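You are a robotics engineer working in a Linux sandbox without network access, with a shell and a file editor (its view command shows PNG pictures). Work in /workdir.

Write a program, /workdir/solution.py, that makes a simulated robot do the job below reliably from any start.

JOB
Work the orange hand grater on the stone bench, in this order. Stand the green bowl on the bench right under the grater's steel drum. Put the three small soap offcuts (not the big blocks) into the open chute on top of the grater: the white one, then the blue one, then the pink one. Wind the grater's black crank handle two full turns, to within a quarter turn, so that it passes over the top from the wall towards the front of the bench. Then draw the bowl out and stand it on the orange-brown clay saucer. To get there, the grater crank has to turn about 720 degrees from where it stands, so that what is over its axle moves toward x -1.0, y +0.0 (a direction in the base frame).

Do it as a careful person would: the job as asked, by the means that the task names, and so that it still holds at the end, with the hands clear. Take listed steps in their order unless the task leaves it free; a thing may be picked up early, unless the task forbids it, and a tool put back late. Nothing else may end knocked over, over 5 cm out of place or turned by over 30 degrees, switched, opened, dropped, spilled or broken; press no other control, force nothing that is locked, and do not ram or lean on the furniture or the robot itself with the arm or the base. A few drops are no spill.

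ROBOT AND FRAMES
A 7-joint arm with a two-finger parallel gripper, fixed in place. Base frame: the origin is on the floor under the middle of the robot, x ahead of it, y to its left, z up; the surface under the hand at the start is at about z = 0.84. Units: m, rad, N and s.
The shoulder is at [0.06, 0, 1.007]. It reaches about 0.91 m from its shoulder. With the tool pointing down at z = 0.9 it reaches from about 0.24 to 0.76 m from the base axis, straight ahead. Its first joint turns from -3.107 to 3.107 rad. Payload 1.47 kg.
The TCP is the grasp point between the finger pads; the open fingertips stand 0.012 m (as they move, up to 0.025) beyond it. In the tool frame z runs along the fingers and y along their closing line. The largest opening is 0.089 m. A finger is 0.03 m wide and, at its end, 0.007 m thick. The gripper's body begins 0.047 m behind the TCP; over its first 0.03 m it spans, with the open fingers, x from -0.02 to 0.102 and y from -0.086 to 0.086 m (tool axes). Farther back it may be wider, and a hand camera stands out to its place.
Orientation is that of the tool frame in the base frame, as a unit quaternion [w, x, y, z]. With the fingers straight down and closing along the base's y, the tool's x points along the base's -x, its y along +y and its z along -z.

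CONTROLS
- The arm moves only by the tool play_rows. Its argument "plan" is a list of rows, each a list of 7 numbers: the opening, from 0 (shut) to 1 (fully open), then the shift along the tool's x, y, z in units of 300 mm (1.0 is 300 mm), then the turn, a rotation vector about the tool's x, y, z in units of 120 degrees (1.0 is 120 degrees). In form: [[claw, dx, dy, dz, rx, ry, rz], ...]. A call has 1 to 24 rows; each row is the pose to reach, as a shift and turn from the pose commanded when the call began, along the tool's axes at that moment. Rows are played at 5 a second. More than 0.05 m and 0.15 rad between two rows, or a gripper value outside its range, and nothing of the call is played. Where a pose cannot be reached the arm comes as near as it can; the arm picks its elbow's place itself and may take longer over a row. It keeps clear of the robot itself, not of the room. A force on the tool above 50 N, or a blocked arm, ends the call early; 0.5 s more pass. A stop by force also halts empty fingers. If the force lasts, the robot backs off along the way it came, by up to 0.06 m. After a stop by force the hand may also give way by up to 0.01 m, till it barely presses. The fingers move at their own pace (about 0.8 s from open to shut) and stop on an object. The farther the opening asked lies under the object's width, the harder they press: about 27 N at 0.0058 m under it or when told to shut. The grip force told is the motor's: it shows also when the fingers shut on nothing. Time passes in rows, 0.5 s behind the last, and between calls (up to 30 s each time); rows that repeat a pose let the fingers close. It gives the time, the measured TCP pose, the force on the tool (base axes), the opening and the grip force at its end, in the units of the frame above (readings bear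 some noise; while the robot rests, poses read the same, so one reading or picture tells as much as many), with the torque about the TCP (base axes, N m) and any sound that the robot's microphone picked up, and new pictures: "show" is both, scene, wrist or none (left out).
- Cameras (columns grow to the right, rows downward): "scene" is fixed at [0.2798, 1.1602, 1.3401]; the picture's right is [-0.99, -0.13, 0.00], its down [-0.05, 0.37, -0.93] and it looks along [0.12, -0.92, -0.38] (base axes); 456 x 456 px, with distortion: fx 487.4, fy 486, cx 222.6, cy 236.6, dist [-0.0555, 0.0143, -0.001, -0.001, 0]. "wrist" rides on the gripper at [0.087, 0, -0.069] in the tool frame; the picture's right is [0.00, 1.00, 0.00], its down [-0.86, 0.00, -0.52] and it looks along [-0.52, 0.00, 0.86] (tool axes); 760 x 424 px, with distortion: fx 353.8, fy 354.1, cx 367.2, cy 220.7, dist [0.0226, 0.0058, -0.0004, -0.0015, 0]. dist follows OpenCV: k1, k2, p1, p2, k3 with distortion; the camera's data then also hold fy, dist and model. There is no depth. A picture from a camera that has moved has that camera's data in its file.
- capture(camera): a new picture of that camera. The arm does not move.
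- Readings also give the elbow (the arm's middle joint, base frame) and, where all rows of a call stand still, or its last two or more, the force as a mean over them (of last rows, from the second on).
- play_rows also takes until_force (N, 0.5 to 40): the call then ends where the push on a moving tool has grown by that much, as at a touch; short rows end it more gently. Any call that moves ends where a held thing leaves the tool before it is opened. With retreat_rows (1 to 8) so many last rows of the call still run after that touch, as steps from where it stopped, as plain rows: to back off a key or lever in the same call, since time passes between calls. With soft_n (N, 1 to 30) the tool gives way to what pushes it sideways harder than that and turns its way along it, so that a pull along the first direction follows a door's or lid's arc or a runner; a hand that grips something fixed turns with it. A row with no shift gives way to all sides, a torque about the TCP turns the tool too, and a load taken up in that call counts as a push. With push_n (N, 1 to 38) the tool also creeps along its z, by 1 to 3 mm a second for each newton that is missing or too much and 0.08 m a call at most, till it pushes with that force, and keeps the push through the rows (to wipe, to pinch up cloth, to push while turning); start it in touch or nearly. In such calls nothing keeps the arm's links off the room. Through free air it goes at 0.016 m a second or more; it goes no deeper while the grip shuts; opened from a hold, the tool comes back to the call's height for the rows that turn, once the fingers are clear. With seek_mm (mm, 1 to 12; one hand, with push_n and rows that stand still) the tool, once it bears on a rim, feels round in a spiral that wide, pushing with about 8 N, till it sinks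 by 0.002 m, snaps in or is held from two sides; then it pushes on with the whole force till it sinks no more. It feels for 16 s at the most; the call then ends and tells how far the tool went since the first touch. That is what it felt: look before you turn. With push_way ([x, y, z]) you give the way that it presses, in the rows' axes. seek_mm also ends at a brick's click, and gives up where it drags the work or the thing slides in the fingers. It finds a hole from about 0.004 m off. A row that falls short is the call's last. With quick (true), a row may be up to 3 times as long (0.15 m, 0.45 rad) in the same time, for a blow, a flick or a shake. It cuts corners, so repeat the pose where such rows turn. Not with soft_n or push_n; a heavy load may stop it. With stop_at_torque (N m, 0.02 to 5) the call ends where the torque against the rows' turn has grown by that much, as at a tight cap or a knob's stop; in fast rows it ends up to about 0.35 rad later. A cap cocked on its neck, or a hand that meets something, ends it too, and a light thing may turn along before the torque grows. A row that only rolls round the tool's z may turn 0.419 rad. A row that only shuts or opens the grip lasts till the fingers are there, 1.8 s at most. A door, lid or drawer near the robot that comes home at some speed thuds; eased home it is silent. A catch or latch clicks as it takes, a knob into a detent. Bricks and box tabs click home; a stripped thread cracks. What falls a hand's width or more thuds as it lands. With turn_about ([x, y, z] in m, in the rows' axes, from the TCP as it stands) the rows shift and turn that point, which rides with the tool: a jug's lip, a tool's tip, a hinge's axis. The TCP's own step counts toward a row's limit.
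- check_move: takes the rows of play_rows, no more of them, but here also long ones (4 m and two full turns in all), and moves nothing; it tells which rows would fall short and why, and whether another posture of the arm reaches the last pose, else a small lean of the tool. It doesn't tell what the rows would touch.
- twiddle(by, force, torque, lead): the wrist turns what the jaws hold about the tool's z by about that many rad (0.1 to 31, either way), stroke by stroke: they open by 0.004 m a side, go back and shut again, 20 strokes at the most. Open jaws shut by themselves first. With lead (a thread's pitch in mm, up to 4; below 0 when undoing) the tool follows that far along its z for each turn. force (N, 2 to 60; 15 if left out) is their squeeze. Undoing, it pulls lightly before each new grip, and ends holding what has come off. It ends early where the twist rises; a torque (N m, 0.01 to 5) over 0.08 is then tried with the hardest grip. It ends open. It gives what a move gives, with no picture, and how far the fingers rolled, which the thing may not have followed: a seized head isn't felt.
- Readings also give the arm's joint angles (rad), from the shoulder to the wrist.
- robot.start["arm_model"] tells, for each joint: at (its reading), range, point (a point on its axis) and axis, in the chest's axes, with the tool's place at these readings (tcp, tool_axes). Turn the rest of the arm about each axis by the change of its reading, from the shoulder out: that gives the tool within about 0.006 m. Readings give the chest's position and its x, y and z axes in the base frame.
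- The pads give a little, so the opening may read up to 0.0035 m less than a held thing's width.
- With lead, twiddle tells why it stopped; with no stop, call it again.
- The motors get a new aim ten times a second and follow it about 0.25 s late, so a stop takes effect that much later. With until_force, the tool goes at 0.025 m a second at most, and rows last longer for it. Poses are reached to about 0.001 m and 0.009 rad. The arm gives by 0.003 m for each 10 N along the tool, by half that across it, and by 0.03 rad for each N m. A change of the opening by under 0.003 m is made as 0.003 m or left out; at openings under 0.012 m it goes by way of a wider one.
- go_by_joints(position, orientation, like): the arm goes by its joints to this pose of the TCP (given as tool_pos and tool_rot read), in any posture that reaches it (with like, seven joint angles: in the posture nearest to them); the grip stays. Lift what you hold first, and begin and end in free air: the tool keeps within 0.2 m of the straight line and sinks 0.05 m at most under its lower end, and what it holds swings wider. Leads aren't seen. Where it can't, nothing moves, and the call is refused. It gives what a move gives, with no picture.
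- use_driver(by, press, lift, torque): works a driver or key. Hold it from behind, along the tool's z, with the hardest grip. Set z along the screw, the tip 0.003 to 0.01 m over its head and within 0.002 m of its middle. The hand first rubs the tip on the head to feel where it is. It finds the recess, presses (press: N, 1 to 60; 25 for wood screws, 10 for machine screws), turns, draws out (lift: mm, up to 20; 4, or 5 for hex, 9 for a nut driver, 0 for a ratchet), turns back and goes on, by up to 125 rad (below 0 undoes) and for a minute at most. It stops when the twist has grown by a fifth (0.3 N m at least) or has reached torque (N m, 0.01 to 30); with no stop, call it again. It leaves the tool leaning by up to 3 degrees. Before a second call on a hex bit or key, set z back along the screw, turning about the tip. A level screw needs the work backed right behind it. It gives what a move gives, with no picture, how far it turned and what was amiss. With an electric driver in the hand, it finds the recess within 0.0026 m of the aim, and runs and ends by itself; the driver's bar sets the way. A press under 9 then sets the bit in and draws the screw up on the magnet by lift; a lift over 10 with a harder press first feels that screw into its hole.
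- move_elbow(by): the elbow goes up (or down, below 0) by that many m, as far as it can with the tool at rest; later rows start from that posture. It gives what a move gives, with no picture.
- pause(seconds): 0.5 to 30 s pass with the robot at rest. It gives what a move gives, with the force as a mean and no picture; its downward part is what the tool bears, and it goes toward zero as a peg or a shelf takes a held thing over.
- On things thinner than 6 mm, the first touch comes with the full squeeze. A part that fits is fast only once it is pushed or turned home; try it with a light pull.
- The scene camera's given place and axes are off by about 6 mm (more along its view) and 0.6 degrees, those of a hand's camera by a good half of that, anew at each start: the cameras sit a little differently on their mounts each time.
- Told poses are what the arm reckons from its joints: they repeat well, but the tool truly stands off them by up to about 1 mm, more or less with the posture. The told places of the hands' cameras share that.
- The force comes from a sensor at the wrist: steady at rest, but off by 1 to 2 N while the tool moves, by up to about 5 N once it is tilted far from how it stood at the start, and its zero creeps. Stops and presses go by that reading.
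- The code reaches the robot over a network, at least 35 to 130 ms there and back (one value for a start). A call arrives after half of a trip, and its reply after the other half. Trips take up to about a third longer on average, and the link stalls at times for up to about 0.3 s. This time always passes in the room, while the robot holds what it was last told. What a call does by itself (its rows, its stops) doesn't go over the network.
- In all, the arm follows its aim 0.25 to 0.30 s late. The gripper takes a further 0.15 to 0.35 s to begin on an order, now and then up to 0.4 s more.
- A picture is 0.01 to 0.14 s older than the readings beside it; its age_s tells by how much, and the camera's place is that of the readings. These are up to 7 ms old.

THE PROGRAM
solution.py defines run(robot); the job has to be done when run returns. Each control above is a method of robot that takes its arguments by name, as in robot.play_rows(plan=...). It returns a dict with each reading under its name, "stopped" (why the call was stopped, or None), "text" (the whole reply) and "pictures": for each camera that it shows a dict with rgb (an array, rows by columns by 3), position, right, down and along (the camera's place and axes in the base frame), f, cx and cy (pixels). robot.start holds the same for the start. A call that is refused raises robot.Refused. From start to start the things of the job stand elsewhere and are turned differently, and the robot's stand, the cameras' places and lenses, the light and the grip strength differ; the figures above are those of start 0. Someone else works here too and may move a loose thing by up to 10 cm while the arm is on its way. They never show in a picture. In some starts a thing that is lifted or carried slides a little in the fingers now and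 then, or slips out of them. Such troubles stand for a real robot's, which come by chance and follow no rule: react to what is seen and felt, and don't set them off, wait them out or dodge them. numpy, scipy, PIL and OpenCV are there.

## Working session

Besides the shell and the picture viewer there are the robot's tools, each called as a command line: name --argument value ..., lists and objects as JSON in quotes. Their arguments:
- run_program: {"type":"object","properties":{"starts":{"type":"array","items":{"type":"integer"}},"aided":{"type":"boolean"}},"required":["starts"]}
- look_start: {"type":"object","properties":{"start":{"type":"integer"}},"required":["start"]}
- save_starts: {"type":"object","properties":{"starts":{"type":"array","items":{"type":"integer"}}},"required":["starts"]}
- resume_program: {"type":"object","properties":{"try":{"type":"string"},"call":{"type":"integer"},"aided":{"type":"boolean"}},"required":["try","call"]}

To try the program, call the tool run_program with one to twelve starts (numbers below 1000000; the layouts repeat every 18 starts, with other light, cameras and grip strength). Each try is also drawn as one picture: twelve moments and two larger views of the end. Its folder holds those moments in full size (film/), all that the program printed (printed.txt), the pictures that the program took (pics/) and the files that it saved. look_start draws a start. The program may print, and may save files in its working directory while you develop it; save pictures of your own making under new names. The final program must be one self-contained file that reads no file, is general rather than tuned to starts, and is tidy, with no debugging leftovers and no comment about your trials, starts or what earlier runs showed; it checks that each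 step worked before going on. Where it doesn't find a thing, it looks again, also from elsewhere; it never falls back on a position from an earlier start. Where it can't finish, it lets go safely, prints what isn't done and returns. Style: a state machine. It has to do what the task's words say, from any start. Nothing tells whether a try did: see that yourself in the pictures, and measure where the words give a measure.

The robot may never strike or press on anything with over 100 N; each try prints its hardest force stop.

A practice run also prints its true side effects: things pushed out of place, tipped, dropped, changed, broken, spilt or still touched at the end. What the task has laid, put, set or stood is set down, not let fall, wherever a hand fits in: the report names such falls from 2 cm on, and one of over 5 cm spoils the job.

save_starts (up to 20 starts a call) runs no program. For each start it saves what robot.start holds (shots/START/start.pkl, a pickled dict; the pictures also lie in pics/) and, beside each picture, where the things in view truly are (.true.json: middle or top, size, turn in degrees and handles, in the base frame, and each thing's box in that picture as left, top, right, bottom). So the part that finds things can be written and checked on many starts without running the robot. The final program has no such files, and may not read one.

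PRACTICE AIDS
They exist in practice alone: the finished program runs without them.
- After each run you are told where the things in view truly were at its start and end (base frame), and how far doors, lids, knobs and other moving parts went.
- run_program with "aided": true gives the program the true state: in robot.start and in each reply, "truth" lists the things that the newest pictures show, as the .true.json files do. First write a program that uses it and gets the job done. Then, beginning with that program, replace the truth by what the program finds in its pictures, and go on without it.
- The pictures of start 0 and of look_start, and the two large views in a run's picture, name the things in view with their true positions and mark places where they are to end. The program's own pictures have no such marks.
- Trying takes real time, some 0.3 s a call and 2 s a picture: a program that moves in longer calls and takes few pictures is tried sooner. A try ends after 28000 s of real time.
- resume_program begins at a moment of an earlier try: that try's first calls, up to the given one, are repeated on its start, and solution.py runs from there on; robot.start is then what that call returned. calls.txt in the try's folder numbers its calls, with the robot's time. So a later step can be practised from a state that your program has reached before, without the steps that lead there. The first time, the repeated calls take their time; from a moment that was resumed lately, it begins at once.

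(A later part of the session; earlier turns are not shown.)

```bash
cd /workdir && ls && wc -l src/*.py && cat dev/build.sh && cat dev/drop_hook.py && cat src/1_geometry.py
```

```text
dev
pics
runs
shots
solution.py
src
start0
  214 src/1_geometry.py
  248 src/2_planning.py
  105 src/3_arm.py
  400 src/4_vision.py
  360 src/5_hands.py
  373 src/6_job.py
 1700 total
#!/bin/bash
cd /workdir
if [ "$1" = final ]; then cat src/*.py > solution.py; else cat src/*.py dev/tail.py > solution.py; fi
python -c "import ast;ast.parse(open('solution.py').read())"

# ---- test hook: let an offcut fall over the bowl, to practise the recovery
_drop = Job.drop_in_chute
_dropped = set()
def drop_in_chute(self, v):
    h = self.hands
    if h.name not in _dropped:
        _dropped.add(h.name); k = len(_dropped)
        g = self.room.grater
        pose = self.room.unwound(pose_with(h.grasp.foot(), g.to_base(((-0.078, -0.08, -0.076)[k-1], (0.0, 0.02, -0.015)[k-1], 0.29)), g.yaw + (1.57, 1.4, 1.7)[k-1], 0.2))
        h.travel(pose); self.arm.grip(0.06); self.arm.grip(0.0); h.check_hold()
    return _drop(self, v)
Job.drop_in_chute = drop_in_chute
"""Grate three soap offcuts into the green bowl and stand the bowl on the saucer.

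A pose is (x, y, z, yaw, pitch, lean) in the base frame. At zero angles the fingers point down
and the hand camera is on the +x side. Pitch tips the fingers about their closing line towards
the camera's side; lean tips them along the closing line.

The grater's frame has its origin on the bench under the middle of the chute, with u towards
the wall, v to the left and h up.
"""
import itertools
from collections import Counter
from dataclasses import dataclass, replace
from functools import cached_property

import cv2
import numpy as np
from scipy.ndimage import (binary_erosion, binary_fill_holes, map_coordinates, minimum_filter,
                           uniform_filter)
from scipy.optimize import least_squares
from scipy.spatial.transform import Rotation

rad = np.radians

BENCH_Z = 0.84
FULL_OPENING = 0.089
FINGER_HALF_WIDTH = 0.015
CAMERA_PLACE = np.array([0.087, 0.0, -0.069])
CAMERA_TILT = rad(31.2)

# The grater, in its own frame.
CHUTE_OUTER = (0.042, 0.058)
CHUTE_INNER = (0.038, 0.054)
CHUTE_BOTTOM, CHUTE_TOP = 0.2465, 0.275
DRUM_TOP = 0.248
SPOUT_U = -0.03
AXLE_H = 0.2
CRANK_RADIUS = 0.08
HANDLE_V = (-0.148, -0.08)
HANDLE_WIDTH = 0.026

# Keep-out boxes (u, u, v, v, h, h) of the grater and the other fittings of its bench.
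FITTINGS = [
    (-0.048, 0.065, -0.058, 0.058, 0.172, 0.275),  # drum and chute
    (-0.039, 0.065, -0.058, 0.058, 0.150, 0.172),  # the drum's underside
    (-0.050, 0.065, 0.044, 0.058, 0.138, 0.172),  # side plate
    (-0.050, 0.000, -0.026, 0.026, 0.143, 0.155),  # spout
    (-0.017, 0.017, -0.080, -0.058, 0.183, 0.217),  # hub
    (0.065, 0.190, -0.032, 0.032, 0.180, 0.250),  # neck
    (0.110, 0.190, -0.032, 0.090, 0.000, 0.180),  # post and counter
    (0.072, 0.215, -0.068, 0.068, 0.000, 0.015),  # foot plate
    (0.000, 0.240, -0.420, -0.258, 0.220, 0.320),  # doser
    (0.000, 0.085, -0.380, -0.300, 0.155, 0.220),  # its nozzle
    (-0.035, 0.000, -0.300, -0.270, 0.235, 0.270),  # its gate lever
    (0.045, 0.240, -0.425, -0.255, 0.320, 0.620),  # its hopper
    (-0.025, 0.170, -0.420, -0.385, 0.320, 0.450),  # its lever
    (-0.028, 0.220, 0.239, 0.401, 0.000, 0.017),  # press plate
    (0.075, 0.240, 0.265, 0.375, 0.000, 0.550),  # press lever
    (-0.030, 0.240, 0.500, 0.800, 0.000, 0.270),  # melter
    (-0.140, 0.000, 0.590, 0.680, 0.080, 0.230),  # its tap
    (0.030, 0.240, -0.250, 1.500, 0.580, 0.900),  # shelf
    (0.235, 0.500, -1.500, 1.500, 0.000, 1.000),  # wall
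]
WORK_AREA = (-0.39, 0.2, -0.49, 0.66)


@dataclass(frozen=True)
class Shape:
    """A thing with a convex outside: outlines of (height, half length, half width, corner
    radius), and the thickness of its wall if it is hollow."""
    levels: tuple
    wall: float = np.inf

    @property
    def height(self):
        return self.levels[-1][0]

    @property
    def half(self):
        return np.max(self.levels, axis=0)[1:3]

    @property
    def corner(self):
        return np.max(self.levels, axis=0)[3]

    @property
    def is_round(self):
        return self.corner >= self.half[0]

    @cached_property
    def points(self):
        angles = np.linspace(0, 2 * np.pi, 48, endpoint=False) + np.pi / 48
        c, s = np.cos(angles), np.sin(angles)
        return np.vstack([np.c_[np.sign(c) * (a - r) + r * c, np.sign(s) * (b - r) + r * s,
                                np.full(48, h)] for h, a, b, r in self.levels])


def turned_shape(*profile, wall=np.inf):
    return Shape(tuple((h, r, r, r) for h, r in profile), wall)


def bar_shape(length, width, height, edge=0.005):
    return Shape(tuple((h, length / 2 - inset, width / 2 - inset, edge - inset)
                       for h, inset in ((0, 0.8 * edge), (0.3 * edge, 0.3 * edge), (edge, 0),
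                                        (height - edge, 0), (height - 0.3 * edge, 0.3 * edge),
                                        (height, 0.8 * edge))))


OFFCUT_LENGTH, OFFCUT_WIDTH = 0.05, 0.034
OFFCUTS = ("white offcut", "blue offcut", "pink offcut")
BOWL_WALL_LEAN = rad(15)
SAUCER_FLOOR = 0.004
CHUTE = Shape(((CHUTE_BOTTOM, *CHUTE_OUTER, 0), (CHUTE_TOP, *CHUTE_OUTER, 0)))
HANDLE = Shape(tuple((HANDLE_WIDTH / 2 * (1 - np.cos(angle)), np.ptp(HANDLE_V) / 2,
                      HANDLE_WIDTH / 2 * np.sin(angle), 0) for angle in np.linspace(0, np.pi, 7)))
CUP = turned_shape((0, 0.031), (0.08, 0.0395))
BLOCK = bar_shape(0.086, 0.056, 0.039, edge=0.003)
# Each thing's colour and shape; tall ones come first because they hide the others.
KINDS = {
    "red cup": ("red", CUP),
    "blue cup": ("blue", CUP),
    "bowl": ("green", turned_shape((0, 0.031), (0.01, 0.0445), (0.02, 0.0535), (0.03, 0.06),
                                   (0.045, 0.066), (0.0595, 0.0695), wall=0.003)),
    "green block": ("lime", BLOCK),
    "pink block": ("pink", BLOCK),
    "saucer": ("clay", turned_shape((0, 0.04), (0.012, 0.0645))),
    "pink offcut": ("pink", bar_shape(OFFCUT_LENGTH, OFFCUT_WIDTH, 0.022)),
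    "blue offcut": ("blue", bar_shape(OFFCUT_LENGTH, OFFCUT_WIDTH, 0.019)),
    "white offcut": ("white", bar_shape(OFFCUT_LENGTH, OFFCUT_WIDTH, 0.016)),
    "white block": ("white", BLOCK),
}


def wrap(angle):
    return (angle + np.pi) % (2 * np.pi) - np.pi


def heading(angle):
    return np.array([np.cos(angle), np.sin(angle), 0.0])


def about_z(angle):
    c, s = np.cos(angle), np.sin(angle)
    return np.array([[c, -s, 0], [s, c, 0], [0, 0, 1]])


def axes(pose):
    """The tool's x, y and z as columns."""
    cp, sp, cl, sl = np.cos(pose[4]), np.sin(pose[4]), np.cos(pose[5]), np.sin(pose[5])
    lean = np.array([[1, 0, 0], [0, cl, -sl], [0, sl, cl]])
    pitch = np.array([[cp, 0, sp], [0, -1, 0], [sp, 0, -cp]])
    return about_z(pose[3]) @ lean @ pitch


def shifted(pose, shift):
    return np.r_[pose[:3] + shift, pose[3:]]


def raised(pose, height):
    return shifted(pose, (0, 0, height))


def backed(pose, distance):
    return shifted(pose, -distance * axes(pose)[:, 2])


def pose_with(point, place, yaw, pitch=0.0, lean=0.0):
    """The pose that brings a point of the tool frame to a place."""
    pose = np.r_[place, yaw, pitch, lean]
    return shifted(pose, -axes(pose) @ point)


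def viewing_pose(target, distance, yaw, slant=0.0):
    """The pose whose camera looks at a target, slanting from the vertical along the yaw."""
    along = heading(yaw) * np.sin(slant) - np.array([0, 0, np.cos(slant)])
    return pose_with(CAMERA_PLACE, target - distance * along, yaw, CAMERA_TILT + slant)


def fingertip(opening):
    """How far the fingertips stand beyond the TCP."""
    return np.sqrt(0.055 ** 2 - (opening / 2 - 0.009) ** 2) - 0.03


@dataclass(frozen=True)
class Place:
    """An upright frame: where the grater stands, or a thing's foot."""
    origin: np.ndarray
    yaw: float

    def to_base(self, points):
        return np.asarray(points, float) @ about_z(self.yaw).T + self.origin

    def to_local(self, points):
        return (np.asarray(points, float) - self.origin) @ about_z(self.yaw)

    def at_height(self, height):
        return Place(self.origin + (0, 0, height), self.yaw)


@dataclass(frozen=True)
class Thing(Place):
    shape: Shape
    score: float = 1.0

    def distance_to(self, point):
        return np.linalg.norm(self.origin[:2] - point[:2])

    def prisms(self):
        """Upright prisms (middle, yaw, half sizes, corner radius, wall) that hold the thing."""
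        shape = self.shape
        levels = shape.levels if shape.is_round else \
            ((0, 0), (shape.height, *shape.half, shape.corner))
        return [[*self.origin[:2], self.origin[2] + (low[0] + high[0]) / 2, self.yaw, *high[1:3],
                 (high[0] - low[0]) / 2, high[3], (high[1] - low[1]) / 2 + shape.wall]
                for low, high in zip(levels, levels[1:])]
```

```bash
cd /workdir && cat src/4_vision.py
```

```text
# ---------------------------------------------------------------------------- seeing

# Hue and half its range in degrees; least and most saturation.
COLOURS = {
    "orange": (25, 8, 0.6, 1.0),
    "clay": (18, 8, 0.48, 0.8),
    "shaded clay": (12, 15, 0.48, 1.0),
    "pink": (11, 14, 0.18, 0.52),
    "red": (0, 9, 0.55, 1.0),
    "green": (120, 15, 0.5, 1.0),
    "lime": (88, 15, 0.3, 0.8),
    "blue": (218, 18, 0.45, 1.0),
    "white": (0, 180, 0.0, 0.17),
    "black": (0, 180, 0.0, 1.0),
}
VESSEL_COLOURS = ("green", "red")  # what these enclose, such as flakes, counts with them
NO_OBSTACLES = np.zeros((0, 9))


def colour_cast(rgb):
    """A camera's tint, from the nearly grey parts of a picture."""
    pixels = rgb.reshape(-1, 3).astype(np.float32)
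    top = pixels.max(axis=1)
    grey = pixels[(top > 50) & (top < 240) & (pixels.min(axis=1) > 0.65 * top)]
    if not len(grey):
        return np.ones(3, np.float32)
    return np.median(grey / grey.mean(axis=1, keepdims=True), axis=0)


def sample(image, pixels):
    return map_coordinates(image, [pixels[..., 1], pixels[..., 0]], order=1, mode="nearest")


class View:
    """A picture and its camera. `mount` is how the camera is shifted and turned off its told
    place, in its own axes."""

    def __init__(self, picture, cast, mount=np.zeros(6)):
        self.rgb = cv2.GaussianBlur(picture["rgb"].astype(np.float32), (0, 0), 0.6) / (255 * cast)
        self.hue = cv2.cvtColor(self.rgb, cv2.COLOR_RGB2HSV)[..., 0]
        self.saturation = np.ptp(self.rgb, axis=2) / (self.rgb.max(axis=2) + 0.02)
        self.told_place = np.array(picture["position"])
        self.told_axes = Rotation.from_matrix(
            np.column_stack([picture[name] for name in ("right", "down", "along")])).as_matrix()
        self.focal = np.array([picture["f"], picture.get("fy", picture["f"])])
        self.centre = np.array([picture["cx"], picture["cy"]])
        self.distortion = picture.get("dist", [0] * 5)
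        self.mount = mount
        self.free = np.ones(self.hue.shape, np.uint8)
        self.features = {}

    def project(self, points):
        """Pixels of base points; those behind the camera land far outside the picture."""
        local = (points - self.told_place) @ self.told_axes - self.mount[:3]
        local = local @ cv2.Rodrigues(self.mount[3:])[0]
        x, y = (local[..., i] / np.maximum(local[..., 2], 1e-6) for i in (0, 1))
        k1, k2, p1, p2, k3 = self.distortion
        r2 = np.minimum(x * x + y * y, 2.0)
        bend = 1 + r2 * (k1 + r2 * (k2 + r2 * k3))
        xc, yc = np.clip(x, -2, 2), np.clip(y, -2, 2)
        bent = np.stack([x * bend + 2 * p1 * xc * yc + p2 * (r2 + 2 * xc * xc),
                         y * bend + 2 * p2 * xc * yc + p1 * (r2 + 2 * yc * yc)], axis=-1)
        return np.clip(bent * self.focal + self.centre, -1e4, 1e4)

    def hide(self, points):
        """Leaves out the part of the picture that a convex body covers."""
        hull = cv2.convexHull(self.project(points).astype(np.int32))
        cv2.fillConvexPoly(self.free, hull, 0)
        cv2.polylines(self.free, [hull], True, 0, 5)

    def hide_fingers(self, pose, opening):
        for side in (-1, 1):
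            corners = [(x, side * (opening / 2 + y), z) for x in (-0.015, 0.015)
                       for z, thickness in ((fingertip(opening), 0.01), (-0.005, 0.016),
                                            (-0.045, 0.03))
                       for y in (0, thickness)]
            self.hide(corners @ axes(pose).T + pose[:3])

    def sees(self, points, obstacles=NO_OBSTACLES):
        column, row = np.moveaxis(self.project(points).round().astype(int), -1, 0)
        rows, columns = self.free.shape
        seen = (row >= 3) & (row < rows - 3) & (column >= 3) & (column < columns - 3)
        seen &= self.free[np.clip(row, 0, rows - 1), np.clip(column, 0, columns - 1)] > 0
        if len(obstacles) and len(points):
            sights = points + np.linspace(0.1, 0.95, 40)[:, None, None] ** 2 \
                * (self.told_place - points)
            seen &= gaps(obstacles, sights.reshape(-1, 3)).reshape(40, -1).min(axis=0) > 0
        return seen

    def feature(self, colour):
        """A picture in which things of this colour stand out by about 1."""
        if colour not in self.features:
            hue, spread, least, _ = COLOURS[colour]
            if colour == "white":
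                feature = np.log(self.rgb.min(axis=2) + 0.05) / 0.3
            elif colour == "black":
                feature = -np.log(self.rgb.max(axis=2) + 0.1)
            else:
                off = np.abs((self.hue - hue + 180) % 360 - 180)
                feature = np.clip(1 - (off - spread) / 5, 0, 1) \
                    * np.clip(self.saturation / (least + 0.08), 0, 1)
            if colour in VESSEL_COLOURS:
                feature = np.maximum(feature, binary_erosion(binary_fill_holes(feature > 0.5)))
            self.features[colour] = feature
        return self.features[colour]

    def shows(self, points, colour):
        """Which of these points have the colour."""
        hue, spread, least, most = COLOURS[colour]
        column, row = self.project(points).round().astype(int).T
        at = np.clip(row, 0, self.hue.shape[0] - 1), np.clip(column, 0, self.hue.shape[1] - 1)
        if colour in VESSEL_COLOURS:
            return self.feature(colour)[at] > 0.7
        bright = self.rgb[at].max(axis=1)
        if colour == "black":
            return bright < 0.3
        tinted = (np.abs((self.hue[at] - hue + 180) % 360 - 180) <= spread + 2) \
            & (self.saturation[at] >= 0.75 * least) & (self.saturation[at] <= most)
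        return tinted | (bright < 0.15) if colour == "shaded clay" else tinted & (bright > 0.1)

    def outline(self, thing, count=64):
        """Points of the thing's own frame that lie on its outline, with the outward normals."""
        corners = thing.shape.points
        pixels = self.project(thing.to_base(corners))
        ring = cv2.convexHull(pixels.astype(np.float32), returnPoints=False).ravel()
        ring = np.r_[ring, ring[0]]
        sides = np.diff(pixels[ring], axis=0)
        lengths = np.linalg.norm(sides, axis=1) + 1e-9
        along = np.r_[0, np.cumsum(lengths)]
        at = (np.arange(count) + 0.5) / count * along[-1]
        points = np.column_stack([np.interp(at, along, values) for values in corners[ring].T])
        normals = (sides / lengths[:, None])[np.searchsorted(along, at) - 1] @ [[0, -1], [1, 0]]
        return points, normals

    def edges(self, thing, colour, reach, obstacles=NO_OBSTACLES):
        """For the outline's points that are in sight: the points, their normals, the pixels of
        the colour's edge within `reach` metres, and that edge's strength."""
        points, normals = self.outline(thing)
        seen = self.sees(thing.to_base(points), obstacles)
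        pixels, points, normals = self.project(thing.to_base(points))[seen], points[seen], \
            normals[seen]
        span = max(1.5, reach * self.focal[0] / np.linalg.norm(thing.origin - self.told_place))
        offsets = np.linspace(-span, span, 33)
        inside, outside = (
            sum(sample(self.feature(colour), pixels[:, None] + normals[:, None]
                       * (offsets + side * depth)[:, None]) for depth in (1, 2, 3)) / 3
            for side in (-1, 1))
        steps = inside - outside
        best = np.argmax(steps * (1 - 0.3 * (offsets / span) ** 2), axis=1)
        return points, normals, pixels + normals * offsets[best, None], \
            steps[np.arange(len(best)), best]

    def rate(self, thing, colour, obstacles=NO_OBSTACLES):
        """From 0 to 1, how well the picture bears the thing out."""
        points, _, _, steps = self.edges(thing, colour, 0.0018, obstacles)
        middle = np.array([0, 0, thing.shape.height / 2])
        inner = thing.to_base(np.vstack([middle + share * (points - middle)
                                         for share in (0.3, 0.6, 0.85)]))
        inner = inner[self.sees(inner, obstacles)]
        if len(points) < 12:
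            return 0.0
        coloured = (self.shows(inner, colour).sum() + 4) / (len(inner) + 4)
        support = np.clip(steps / 0.5, 0, 1)
        weakest = np.convolve(np.r_[support, support], np.ones(10) / 10, "valid").min()
        return (0.6 * support.mean() + 0.4 * weakest) * coloured ** 0.5 \
            * min(1.0, 0.45 + len(points) / 110)

    def fit(self, thing, colour, obstacles=NO_OBSTACLES, reaches=(0.014, 0.008, 0.004, 0.0025)):
        """Shifts and turns the thing until its outline lies on the colour's edges."""
        for reach in reaches:
            points, normals, found, steps = self.edges(thing, colour, reach, obstacles)
            if (steps > 0.2).sum() < 12:
                return replace(thing, score=0.0)
            scale = np.linalg.norm(thing.origin - self.told_place) / self.focal[0]

            def moved(change):
                return replace(thing, origin=thing.origin + np.r_[change[:2], 0],
                               yaw=thing.yaw + change[2] / thing.shape.half[0])

            def misfit(change):
                pixels = self.project(moved(change).to_base(points))
                return scale * ((pixels - found) * normals).sum(axis=1)

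            change, base = np.zeros(3), misfit(np.zeros(3))
            slopes = np.column_stack([(misfit(1e-4 * way) - base) / 1e-4 for way in np.eye(3)])
            for _ in range(4):
                weights = np.clip(steps / 0.5, 0, 1) ** 2 \
                    / (1 + ((base + slopes @ change) / (0.4 * reach)) ** 2)
                change = -np.linalg.solve((slopes.T * weights) @ slopes + 0.2 * np.eye(3),
                                          (slopes.T * weights) @ base)
            thing = moved(change)
        return replace(thing, score=self.rate(thing, colour, obstacles))

    def search(self, shape, colour, floor, area, obstacles=NO_OBSTACLES):
        """The best fit of a shape that stands on `floor` within an area (u, u, v, v) of it."""
        def within(u, v, *_):
            return (u > area[0]) & (u < area[1]) & (v > area[2]) & (v < area[3])

        cell = shape.half[1] / 5
        margin = 2 * shape.half[0]
        u, v = np.meshgrid(np.arange(area[0] - margin, area[1] + margin, cell),
                           np.arange(area[2] - margin, area[3] + margin, cell), indexing="ij")
        grid = floor.to_base(np.stack([u, v, np.full(u.shape, 0.7 * shape.height)], axis=-1))
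        seen = self.sees(grid)
        plan = sample(self.feature(colour), self.project(grid))
        plan = cv2.GaussianBlur(np.where(seen, plan, np.quantile(plan, 0.1)), (0, 0), 0.7)
        radii = np.linspace(1.2 * shape.half[1], 1.7 * shape.half[0], 5) / cell
        surround = np.sort([
            np.min([np.roll(plan, np.round(radius * heading(angle)[:2]).astype(int), (0, 1))
                    for radius in radii], axis=0) for angle in np.arange(10) * np.pi / 5], axis=0)
        blobs = cv2.GaussianBlur(cv2.blur(plan, (5, 5)) - surround[-3:].mean(axis=0), (0, 0), 1.5)
        peaks = seen & (blobs == cv2.dilate(blobs, np.ones((9, 9)))) & (blobs > 0.1) & within(u, v)
        centres = grid[peaks][np.argsort(-blobs[peaks])]
        centres = centres[self.sees(centres, obstacles)]
        best = Thing(floor.origin, 0.0, shape, 0.0)
        for centre in centres[:10]:
            turns = [0.0] if shape.is_round else np.arange(8) * np.pi / 8
            guesses = [Thing(np.r_[centre[:2], floor.origin[2]], yaw, shape) for yaw in turns]
            guesses.sort(key=lambda thing: -np.clip(self.edges(thing, colour, cell)[3], 0, 1).sum())
            for guess in guesses[:2]:
                thing = self.fit(guess, colour, obstacles)
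                if thing.score > best.score and within(*floor.to_local(thing.origin)):
                    best = thing
        return best


def grater_marks():
    """Points of the grater's frame that look orange from most sides, and points that don't."""
    skin = [(0.15, 0, h) for h in (0.04, 0.08, 0.12, 0.16, 0.2)]
    skin += [(u, v, 0.005) for u in (0.085, 0.2) for v in (-0.055, 0.055)]
    skin += [(u, 0, 0.235) for u in (0.075, 0.1, 0.125, 0.15)]
    skin += [(u, v, 0.268) for u in (-0.039, 0.039) for v in np.linspace(-0.055, 0.055, 5)]
    skin += [(u, v, 0.268) for u in (-0.013, 0.013) for v in (-0.055, 0.055)]
    around = [(u, 0, h) for u in (-0.04, 0.02, 0.07) for h in (0.06, 0.11)]
    around += [(0.02, v, 0) for v in (-0.06, 0.06)] + [(0.14, v, 0) for v in (-0.13, 0.13)]
    around += [(-0.065, v, 0.25) for v in (-0.04, 0, 0.04)]
    around += [(u, v, 0.274) for u in (-0.03, 0.03) for v in (-0.075, 0.075)]
    return np.array(skin), np.array(around)


def spot_grater(views, shoulder):
    """Roughly where the grater stands, as a Thing with a score; it faces the robot."""
    skin, around = grater_marks()

    def rate(places, yaw):
        scores = []
        for view in views:
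            means = []
            for points in (skin, around):
                points = places[:, None] + points @ about_z(yaw).T
                seen = view.sees(points)
                orange = (sample(view.feature("orange"), view.project(points)) * seen).sum(axis=1)
                means.append((orange + 0.3 * (~seen).sum(axis=1)) / seen.shape[1])
            scores.append(means[0] - 0.6 * means[1])
        return np.mean(scores, axis=0)

    def best_of(x, y, yaws):
        places = np.stack([*np.meshgrid(x, y), np.full((len(y), len(x)), BENCH_Z)], -1)
        places = places.reshape(-1, 3)
        offset = places[:, :2] - shoulder[:2]
        distance = np.linalg.norm(offset, axis=1)
        best = Thing(places[0], 0.0, CHUTE, -1.0)
        for yaw in yaws:
            likely = places[(offset @ heading(yaw)[:2] > 0.6 * distance)
                            & (distance > 0.35) & (distance < 0.85)]
            if len(likely) and (scores := rate(likely, yaw)).max() > best.score:
                best = Thing(likely[scores.argmax()], yaw, CHUTE, scores.max())
        return best

    wide, near = np.arange(-0.9, 0.95, 0.02), np.arange(-0.04, 0.041, 0.005)
    rough = best_of(wide, wide, rad(np.arange(-180, 180, 7.5)))
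    return best_of(rough.origin[0] + near, rough.origin[1] + near,
                   rough.yaw + rad(np.arange(-15, 16, 2.5)))


def measure_grater(views, grater):
    """Fits the chute's outline in several hand pictures, together with the camera's mount."""
    doubt = np.array([0.05, 0.05, 0.001, 0.3, 0.0025, 0.0025, 0.004] + [rad(0.25)] * 3)
    values = np.r_[np.zeros(2), grater.origin[2] - BENCH_Z, 0, views[0].mount]

    def apply(values):
        for view in views:
            view.mount = values[4:]
        return Thing(np.r_[grater.origin[:2], BENCH_Z] + values[:3], grater.yaw + values[3], CHUTE)

    def misfit(values):
        chute = apply(values)
        pixels = np.concatenate([
            ((view.project(chute.to_base(points)) - found) * normals).sum(axis=1)[steps > 0.5]
            for view, (points, normals, found, steps) in zip(views, edges)])
        return np.r_[0.5 * np.sign(pixels) * np.sqrt(np.log1p((pixels / blur) ** 2)) * blur,
                     values / doubt]

    for reach, blur in ((0.03, 10), (0.016, 6), (0.008, 3), (0.004, 1.5), (0.003, 1)):
        edges = [view.edges(apply(values), "orange", reach) for view in views]
        if sum((steps > 0.5).sum() for *_, steps in edges) < 20:
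            return replace(grater, score=0.0), values[4:]
        values = least_squares(misfit, values, x_scale=doubt, max_nfev=20).x
    chute = apply(values)
    steps = np.concatenate([view.edges(chute, "orange", 0.0015)[3] for view in views])
    return replace(chute, score=(steps > 0.5).sum() / (64 * len(views))), values[4:]


def measure_crank(views, room):
    """The crank's angle, or None where the pictures don't show its handle."""
    obstacles = room.obstacles(without=["handle"])

    def rate(angle):
        points = np.array([room.on_handle(angle, v) for v in np.linspace(-0.14, -0.095, 6)])
        return np.mean([view.sees(points, obstacles) & view.shows(points, "black")
                        for view in views])

    def sharpness(angle):
        return sum(np.clip(view.edges(room.handle(angle), "black", 0.002, obstacles)[3], 0, 1).sum()
                   for view in views)

    angles = rad(np.arange(-180, 180, 3))
    shares = np.array([rate(angle) for angle in angles])
    if shares.max() < 0.3:
        return None
    angle = max(angles[shares >= 0.8 * shares.max()], key=sharpness)
    return max(angle + rad(np.arange(-3, 3.1, 1)), key=sharpness)


def place_in_chute(view, grater, name):
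    """Where along the drum an even patch of an offcut's colour lies, or None. The bare drum
    is uneven with its holes."""
    colour, shape = KINDS[name]
    u, v = np.meshgrid(*(np.arange(-half, half, 0.001) for half in CHUTE_INNER))
    points = grater.to_base(np.c_[u.ravel(), v.ravel(), np.full(u.size, DRUM_TOP + shape.height)])
    coloured = (view.sees(points) & view.shows(points, colour)).reshape(u.shape)
    bright = sample(view.rgb.max(axis=2), view.project(points)).reshape(u.shape)
    patch = {"size": (17, 29), "mode": "constant"}
    even = (uniform_filter(coloured.astype(float), **patch) > 0.9) \
        & (minimum_filter(bright, **patch) > 0.72 * uniform_filter(bright, **patch))
    return v[even].mean() if even.sum() >= 10 else None


class Eyes:
    """Takes the pictures and keeps the room's list of things up to date."""

    SURE = 0.68

    def __init__(self, robot, arm, room):
        self.robot, self.arm, self.room = robot, arm, room
        self.casts = {camera: colour_cast(picture["rgb"])
                      for camera, picture in robot.start["pictures"].items()}
        self.mount = np.zeros(6)
        self.tumbled = set()

    def scene_view(self):
        return View(self.robot.capture(camera="scene")["pictures"]["scene"], self.casts["scene"])

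    def hand_view(self):
        picture = self.robot.capture(camera="wrist")["pictures"]["wrist"]
        view = View(picture, self.casts["wrist"], self.mount)
        view.hide_fingers(self.arm.pose, self.arm.width)
        return view

    def find(self, view, name, height=0.0):
        """The thing as this view shows it, standing so high over the bench; or None. An offcut
        that has fallen may lie on any face, though mostly it lies flat."""
        colour, usual = KINDS[name]
        shapes = [usual]
        if name in OFFCUTS and name in self.tumbled:
            shapes += [bar_shape(OFFCUT_LENGTH, usual.height, OFFCUT_WIDTH),
                       bar_shape(OFFCUT_WIDTH, usual.height, OFFCUT_LENGTH)]
        floor, obstacles = self.room.grater.at_height(height), self.room.obstacles([name])
        fits = [view.search(shape, colour, floor, WORK_AREA, obstacles) for shape in shapes]
        if name in self.room.things:
            fits.append(view.fit(self.room.things[name], colour, obstacles))
        thing = max(fits, key=lambda fit: fit.score - 0.12 * (fit.shape != usual))
        return thing if thing.score >= (0.5 if "cup" in name else self.SURE) else None

    def find_saucer(self, view, foot):
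        """Finds the saucer anew while the bowl, with its foot there, may hide most of it."""
        obstacles = self.room.obstacles(["bowl", "saucer"])
        bowl = view.fit(Thing(foot, 0.0, KINDS["bowl"][1]), "green", obstacles)
        view.hide(bowl.to_base(bowl.shape.points))
        known = self.room.things["saucer"]
        saucer = max(view.search(known.shape, "clay", self.room.grater, WORK_AREA, obstacles),
                     view.fit(known, "shaded clay", obstacles), key=lambda fit: fit.score)
        if saucer.score < 0.45:
            return None
        self.room.things["saucer"] = saucer
        return saucer

    def scan(self, view, names):
        """Notes what the view shows of these things, unless they were seen much better in a
        place that this view doesn't refute."""
        for name in names:
            thing, known = self.find(view, name), self.room.things.get(name)
            if thing is None:
                continue
            if known is None or thing.score > known.score - 0.15 or \
                    thing.distance_to(known.origin) > 0.02 and view.sees(
                        known.origin[None], self.room.obstacles([name])).all():
                self.room.things[name] = thing
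```

```bash
cd /workdir && cat src/5_hands.py
```

```text
# ---------------------------------------------------------------------------- handling

@dataclass(frozen=True)
class Grasp:
    """A way to hold a thing: the tool's `point` lies at `offset` from the thing's foot, in axes
    that turn with the hand's yaw, and the thing is turned by `twist` against that yaw. Closing
    the fingers adds `swing` to the offset."""
    point: tuple
    offset: tuple
    pitch: float
    lean: float
    width: float
    opening: float
    twist: float = 0.0
    swing: tuple = (0, 0, 0)

    def closed(self):
        return replace(self, offset=tuple(np.add(self.offset, self.swing)), swing=(0, 0, 0))

    def pose(self, foot, yaw):
        return pose_with(self.point, foot + about_z(yaw) @ self.offset, yaw, self.pitch, self.lean)

    def foot(self):
        """The thing's foot in the tool frame."""
        pose = self.pose(np.zeros(3), 0.0)
        return -pose[:3] @ axes(pose)

    def load(self, shape):
        return load_balls(Thing(np.zeros(3), self.twist, shape), self.pose(np.zeros(3), 0.0))


def rim_grasps(grater):
    """(penalty, grasp, yaw) round the bowl's rim; those on the bench's front side are best.
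    Fingers that lean more than its wall tilt the bowl a little, but need less headroom."""
    for side, turn, tilt in itertools.product((1, -1), range(-180, 180, 15), rad([4, 9, 14])):
        grasp = Grasp((0, 0, 0.003), (0, side * 0.0705, 0.061), 0.0,
                      -side * (BOWL_WALL_LEAN + tilt), 0.006, 0.027,
                      swing=(0, side * 0.035 * tilt, -0.03 * tilt))
        yield 3e-5 * abs(turn) + 0.08 * tilt, grasp, grater.yaw + side * np.pi / 2 + rad(turn)


def bar_grasps(bar, grater, depth, for_chute=False, margins=(0.024, 0.012)):
    """(penalty, grasp, yaw) for an offcut, with the fingers' lowest corners at most `depth` under
    its top. Closing squares it up. Upright fingers hold it best, with their whole width; for the
    chute only these will do, across its width and a little ahead of its middle."""
    holds = [(0, 0.004)] if for_chute else \
        [(0, 0), *itertools.product((12, 25, 40, 55, 65, -20, -35), (0, -0.012))]
    for across, (pitch, ahead), slant, margin, back in itertools.product(
            (1,) if for_chute else (1, 0), holds, (0, -18, 18, -32, 32), margins, (0, 1)):
        width, length = 2 * bar.shape.half[across], 2 * bar.shape.half[1 - across]
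        if (not across or ahead < 0) and abs(slant) > 20:
            continue
        penalty = 3e-4 * abs(pitch) + 2e-4 * abs(slant) + 0.3 * (0.024 - margin) \
            + 0.004 * (1 - across) + 0.5 * abs(ahead)
        way, pitch, slant = np.copysign(1, pitch), rad(pitch), rad(slant)
        corner = way * (ahead - FINGER_HALF_WIDTH * np.cos(pitch)) + 0.016 * np.sin(pitch)
        grasp = Grasp((-way * FINGER_HALF_WIDTH, 0, fingertip(width)),
                      (corner, 0, max(0.0025, bar.shape.height - depth)), pitch, 0.0, width,
                      width * np.cos(slant) + 0.8 * length * abs(np.sin(slant)) + margin,
                      0.0 if across else np.pi / 2)
        yaw = bar.yaw - grasp.twist + back * np.pi + slant
        yield penalty + 0.001 * abs(wrap(yaw - grater.yaw)), grasp, yaw


@dataclass(frozen=True)
class Visit:
    """Where the hand takes or leaves a thing. The empty hand comes and goes along its fingers;
    with the thing it passes through the poses of `door`, listed from the inside out."""
    grasp: Grasp
    pose: np.ndarray
    door: list
    tight: bool = False


class Hands:
    """Looks for things, picks them up and sets them down."""

    STAND_OFF = 0.09
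    LEAST_GAP = 0.002
    TOUCH = 3.0

    def __init__(self, robot):
        self.arm = Arm(robot)
        self.room = Room(self.arm.kinematics)
        self.eyes = Eyes(robot, self.arm, self.room)
        self.on_bench = list(KINDS)
        self.name = self.shape = self.grasp = None

    # Getting about

    def plan(self, pose, obstacles, opening):
        """The room's route from where the arm is, with whatever it holds."""
        if self.grasp is None:
            return self.room.route(self.arm.joints, self.arm.pose, pose, opening, obstacles)
        return self.room.route(self.arm.joints, self.arm.pose, pose, self.grasp.width, obstacles,
                               self.grasp.load(self.shape), self.grasp.foot())

    def reach(self, pose):
        """Goes to a pose if there is a clear way; tells whether there was."""
        pose, obstacles = self.room.unwound(pose), self.room.obstacles()
        gap, waypoints, _ = self.plan(pose, obstacles, self.arm.opening)
        here = self.room.hand_room([self.arm.pose], self.arm.width, obstacles)
        if gap < min(self.LEAST_GAP, here - 0.002):
            return False
        if self.grasp is None:
            self.arm.go(*waypoints)
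        else:
            self.arm.go(*waypoints, step=0.025, turn=0.1, pivot=self.grasp.foot())
            self.check_hold()
        return True

    def travel(self, pose):
        if not (self.reach(pose) or self.grasp is None and self.rest() and self.reach(pose)):
            raise Trouble("there is no clear way")

    def rest(self, swivel=0):
        """Brings the empty hand up and the arm into an easy posture; tells whether it moved."""
        pose, joints = self.room.rest(swivel=swivel)
        if np.abs(self.arm.joints - joints).max() < 0.3:
            return False
        if not self.reach(pose) and self.arm.pose[2] < BENCH_Z + 0.3:
            return False
        if np.abs(self.arm.joints - joints).max() > 0.3:
            self.arm.take_posture(pose, joints)
        return True

    def set_opening(self, opening):
        if abs(opening - self.arm.opening) > 0.001:
            self.arm.grip(opening)

    # Looking

    def look_from(self, u, v, h, distance, turn, slant):
        """A hand picture of a point in the grater's frame, or None where the arm can't go."""
        grater = self.room.grater
        pose = viewing_pose(grater.to_base((u, v, h)), distance, grater.yaw + rad(turn), rad(slant))
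        try:
            if not self.reach(pose):
                return None
        except Trouble as trouble:
            if str(trouble) != Arm.SHORT:
                raise
        self.set_opening(FULL_OPENING)
        return self.eyes.hand_view()

    def survey(self, names, least=1):
        """Looks over the bench, from more and more places, until these things are found."""
        places = [(-0.24, 0, 0, 0.54, 0, -6), (-0.19, 0.3, 0, 0.42, 25, 12),
                  (-0.17, -0.27, 0, 0.46, -10, 8), (-0.02, 0, 0, 0.36, 0, 32),
                  (-0.12, 0.15, 0, 0.42, 0, -8), (-0.12, -0.2, 0, 0.42, 0, -8),
                  (0.02, 0.13, 0, 0.36, -25, 32), (0.02, -0.13, 0, 0.36, 25, 32),
                  (0.02, -0.33, 0, 0.36, -15, 36), (-0.28, 0.05, 0, 0.33, 70, 0),
                  (-0.25, -0.3, 0, 0.33, -70, 0), (-0.15, 0.45, 0, 0.4, 45, 10),
                  (0.02, 0, 0, 0.34, 0, 42)]
        things = self.room.things
        self.rest()
        for count, place in enumerate(places, 1):
            if view := self.look_from(*place):
                self.eyes.scan(view, self.on_bench)
            if count >= least and all(name in things and things[name].score > 0.88 - 0.03 * count
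                                      for name in names):
                return
        missing = [name for name in names if name not in things]
        self.eyes.tumbled.update(missing)
        if missing:
            raise Trouble(f"the {' and the '.join(missing)} can't be seen")

    def locate(self, name):
        if name not in self.room.things:
            self.survey([name])
        return self.room.things[name]

    def sight(self, name):
        """Finds a thing anew from where the hand is; None if it isn't to be seen from here."""
        known = self.room.things.get(name, self.room.grater)
        view = self.eyes.hand_view()
        thing = self.eyes.find(view, name, known.origin[2] - self.room.grater.origin[2])
        self.room.things.pop(name, None)
        if thing:
            self.room.things[name] = thing
        self.eyes.scan(view, [other for other in self.on_bench if other != name])
        return thing

    # Choosing a grasp

    def doorway(self, pose, grasp, load, obstacles):
        """The best short way out into the open with a load, as poses; or None. The load may
        start out against something."""
        def room(poses):
            return self.room.hand_room(poses, grasp.width, obstacles, load)

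        least, ways = min(0.0, room([pose]) - 0.001), []
        yaws = self.room.grater.yaw, pose[3] + np.pi * (pose[4] < 0)
        for lift, out, yaw in itertools.product((0.025, 0.04), (0, 0.06, 0.12), yaws):
            door = [raised(pose, 0.015), shifted(raised(pose, lift), -out * heading(yaw))]
            gap, open_space = room(between(door[0], door, 0.008)), room(door[1:])
            if gap > least and open_space > 0:
                merit = min(gap, 0.008) + 0.5 * min(open_space, 0.02) - 0.02 * (out + lift)
                ways.append((merit, door))
        return max(ways, key=lambda way: way[0])[1] if ways else None

    def choose(self, foot, shape, options, obstacles):
        """The best of the (penalty, grasp, yaw) that leaves room and is in reach; or None."""
        rated = []
        for penalty, grasp, yaw in options:
            pose = self.room.unwound(grasp.pose(foot, yaw))
            line = between(backed(pose, self.STAND_OFF), [pose], 0.01)
            if self.arm.kinematics.can_reach(line[0]) and self.LEAST_GAP <= (
                    gap := self.room.hand_room(line, grasp.opening, obstacles)):
                rated.append((penalty + self.arm.reluctance(pose) - min(gap, 0.015), grasp, pose))
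        tight = None
        for _, grasp, pose in sorted(rated, key=lambda option: option[0])[:80]:
            door = self.doorway(pose, grasp, grasp.load(shape), obstacles)
            if door is None:
                continue
            way = [backed(pose, self.STAND_OFF), pose, *door]
            way = way if self.grasp is None else way[::-1]
            gap, _, joints = self.plan(way[0], obstacles, grasp.opening)
            if gap < self.LEAST_GAP:
                continue
            gap, _ = self.room.arm_room(joints, between(way[0], way[1:]), obstacles)
            if gap > 0.008:
                return Visit(grasp, pose, door)
            if gap > 0 and tight is None:
                tight = Visit(grasp, pose, door, tight=True)
        return tight

    def choose_grasp(self, name, grasps, extra=(), without=(), swivels=(0,)):
        """A visit that takes a thing, if need be starting from another posture; or None."""
        thing = self.locate(name)
        case = thing.origin, thing.shape, list(grasps(thing)), \
            self.room.obstacles([name, *without], extra)
        visit = self.choose(*case)
        for swivel in swivels:
            if (visit is None or visit.tight) and self.rest(swivel):
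                visit = self.choose(*case)
        return visit

    # Taking and leaving

    def pick(self, name, grasps):
        """Takes a thing by one of `grasps(thing)`, after a last look from close by."""
        self.rest()
        self.eyes.scan(self.eyes.hand_view(), self.on_bench)
        for _ in range(5):
            thing = self.locate(name)
            visit = self.choose_grasp(name, grasps, swivels=(0, 1, -1, 0))
            if visit is None:
                raise OutOfReach(name)
            grasp = visit.grasp
            if grasp.opening < self.arm.opening:
                self.set_opening(grasp.opening)
            self.travel(backed(visit.pose, self.STAND_OFF))
            self.set_opening(grasp.opening)
            seen = self.sight(name)
            if seen is None or seen.shape != thing.shape:
                continue
            turn = 0.0 if seen.shape.is_round else wrap(2 * (seen.yaw - thing.yaw)) / 2
            pose = grasp.pose(seen.origin, visit.pose[3] + turn)
            if seen.distance_to(thing.origin) < 0.012 and abs(turn) < rad(12) and \
                    self.room.hand_room([pose], grasp.opening, self.room.obstacles([name])) > 0:
                break
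        else:
            raise Trouble(f"the {name} isn't where it was seen")

        self.arm.go(backed(pose, 0.045))
        self.arm.go(pose, step=0.004, until_force=2 * self.TOUCH)
        self.arm.grip(0.0)
        del self.room.things[name]
        if abs(self.arm.width - grasp.width) > 0.0035:
            self.arm.grip(grasp.opening)
            raise Trouble(f"the fingers didn't close on the {name} as they should")
        self.name, self.shape, self.grasp = name, seen.shape, grasp.closed()
        self.on_bench.remove(name)
        self.arm.go(*(step + pose - visit.pose for step in visit.door), step=0.012)
        self.check_hold()

    def holds(self):
        return self.grasp is not None and self.arm.width > self.grasp.width - 0.0035

    def check_hold(self):
        if not self.holds():
            raise Trouble(f"the {self.name} slipped out of the fingers")

    def lower(self, pose):
        """Comes down to a pose until something touches; tells how far above it that was."""
        self.arm.move(pose, step=0.002, until_force=self.TOUCH)
        return self.arm.pose[2] - pose[2]

    def let_go(self, opening):
        self.arm.grip(opening)
        self.name = self.shape = self.grasp = None

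    def note_on_bench(self, name):
        self.on_bench = [kind for kind in KINDS if kind == name or kind in self.on_bench]

    def note_lost(self, name):
        """It lies somewhere on the bench, maybe on another face."""
        self.note_on_bench(name)
        self.eyes.tumbled.add(name)

    def visit_for(self, foot, without=()):
        """How to set the held thing down at a place, with as little turning as will do."""
        options = [(2e-5 * abs(turn), self.grasp, self.arm.pose[3] + rad(turn))
                   for turn in range(-180, 180, 15)]
        return self.choose(foot, self.shape, options, self.room.obstacles(without))

    def set_down(self, visit):
        """Sets the held thing down from the outer end of a visit's door, and backs off."""
        name, shape, grasp = self.name, self.shape, self.grasp
        self.arm.go(visit.door[0], step=0.005, until_force=2 * self.TOUCH)
        self.lower(raised(visit.pose, -0.012))
        self.check_hold()
        foot = visit.pose[:3] + axes(visit.pose) @ grasp.foot()
        self.let_go(grasp.opening)
        self.note_on_bench(name)
        self.room.things[name] = Thing(foot, visit.pose[3] + grasp.twist, shape)
        self.arm.go(backed(self.arm.pose, 0.03), step=0.01)
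        self.arm.go(backed(visit.pose, self.STAND_OFF))

    def put_aside(self):
        """Sets the held thing down on a free part of the bench, away from the grater."""
        grater = self.room.grater
        bowl_in_place = Thing(self.room.spot(), 0.0, KINDS["bowl"][1])
        places = grater.to_base([(u, v, 0) for u in np.arange(-0.31, -0.16, 0.02)
                                 for v in np.arange(-0.24, 0.4, 0.02)])
        space = gaps(self.room.obstacles(extra=[bowl_in_place]), places + (0, 0, 0.03)) \
            - self.shape.half[0]
        to_shoulder = np.linalg.norm(places[:, :2] - self.arm.kinematics.shoulder[:2], axis=1)
        to_hand = np.linalg.norm(places[:, :2] - self.arm.pose[:2], axis=1)
        merit = np.minimum(space, 0.075) - 0.5 * np.maximum(0, np.abs(to_shoulder - 0.48) - 0.1) \
            - 0.05 * to_hand + 0.3 * np.minimum(to_hand, 0.05)
        for foot in places[np.argsort(-merit)][:40:4]:
            if visit := self.visit_for(foot):
                self.travel(visit.door[-1])
                self.set_down(visit)
                return
        raise Trouble(f"there is no free place for the {self.name}")

    def get_clear(self):
        """After a trouble: sets down what is held and draws the hand back."""
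        if self.grasp is not None:
            self.arm.grip(0.0)
            if self.holds():
                self.arm.move(raised(self.arm.pose, 0.012), step=0.004, until_force=self.TOUCH)
                self.put_aside()
                return
            self.note_lost(self.name)
            self.let_go(self.grasp.opening)
        if self.arm.opening < self.arm.width - 0.002:
            self.arm.grip(self.arm.width + 0.012)
        obstacles = self.room.obstacles()
        ways = [backed(self.arm.pose, 0.08), raised(self.arm.pose, 0.08)]
        if self.room.grater is not None:
            ways.append(shifted(raised(self.arm.pose, 0.03), -0.08 * heading(self.room.grater.yaw)))
        way = max(ways, key=lambda pose: min(0.005, self.room.hand_room(
            between(self.arm.pose, [pose], 0.01)[1:], self.arm.width, obstacles)))
        self.arm.move(way, step=0.005, until_force=4 * self.TOUCH)
```

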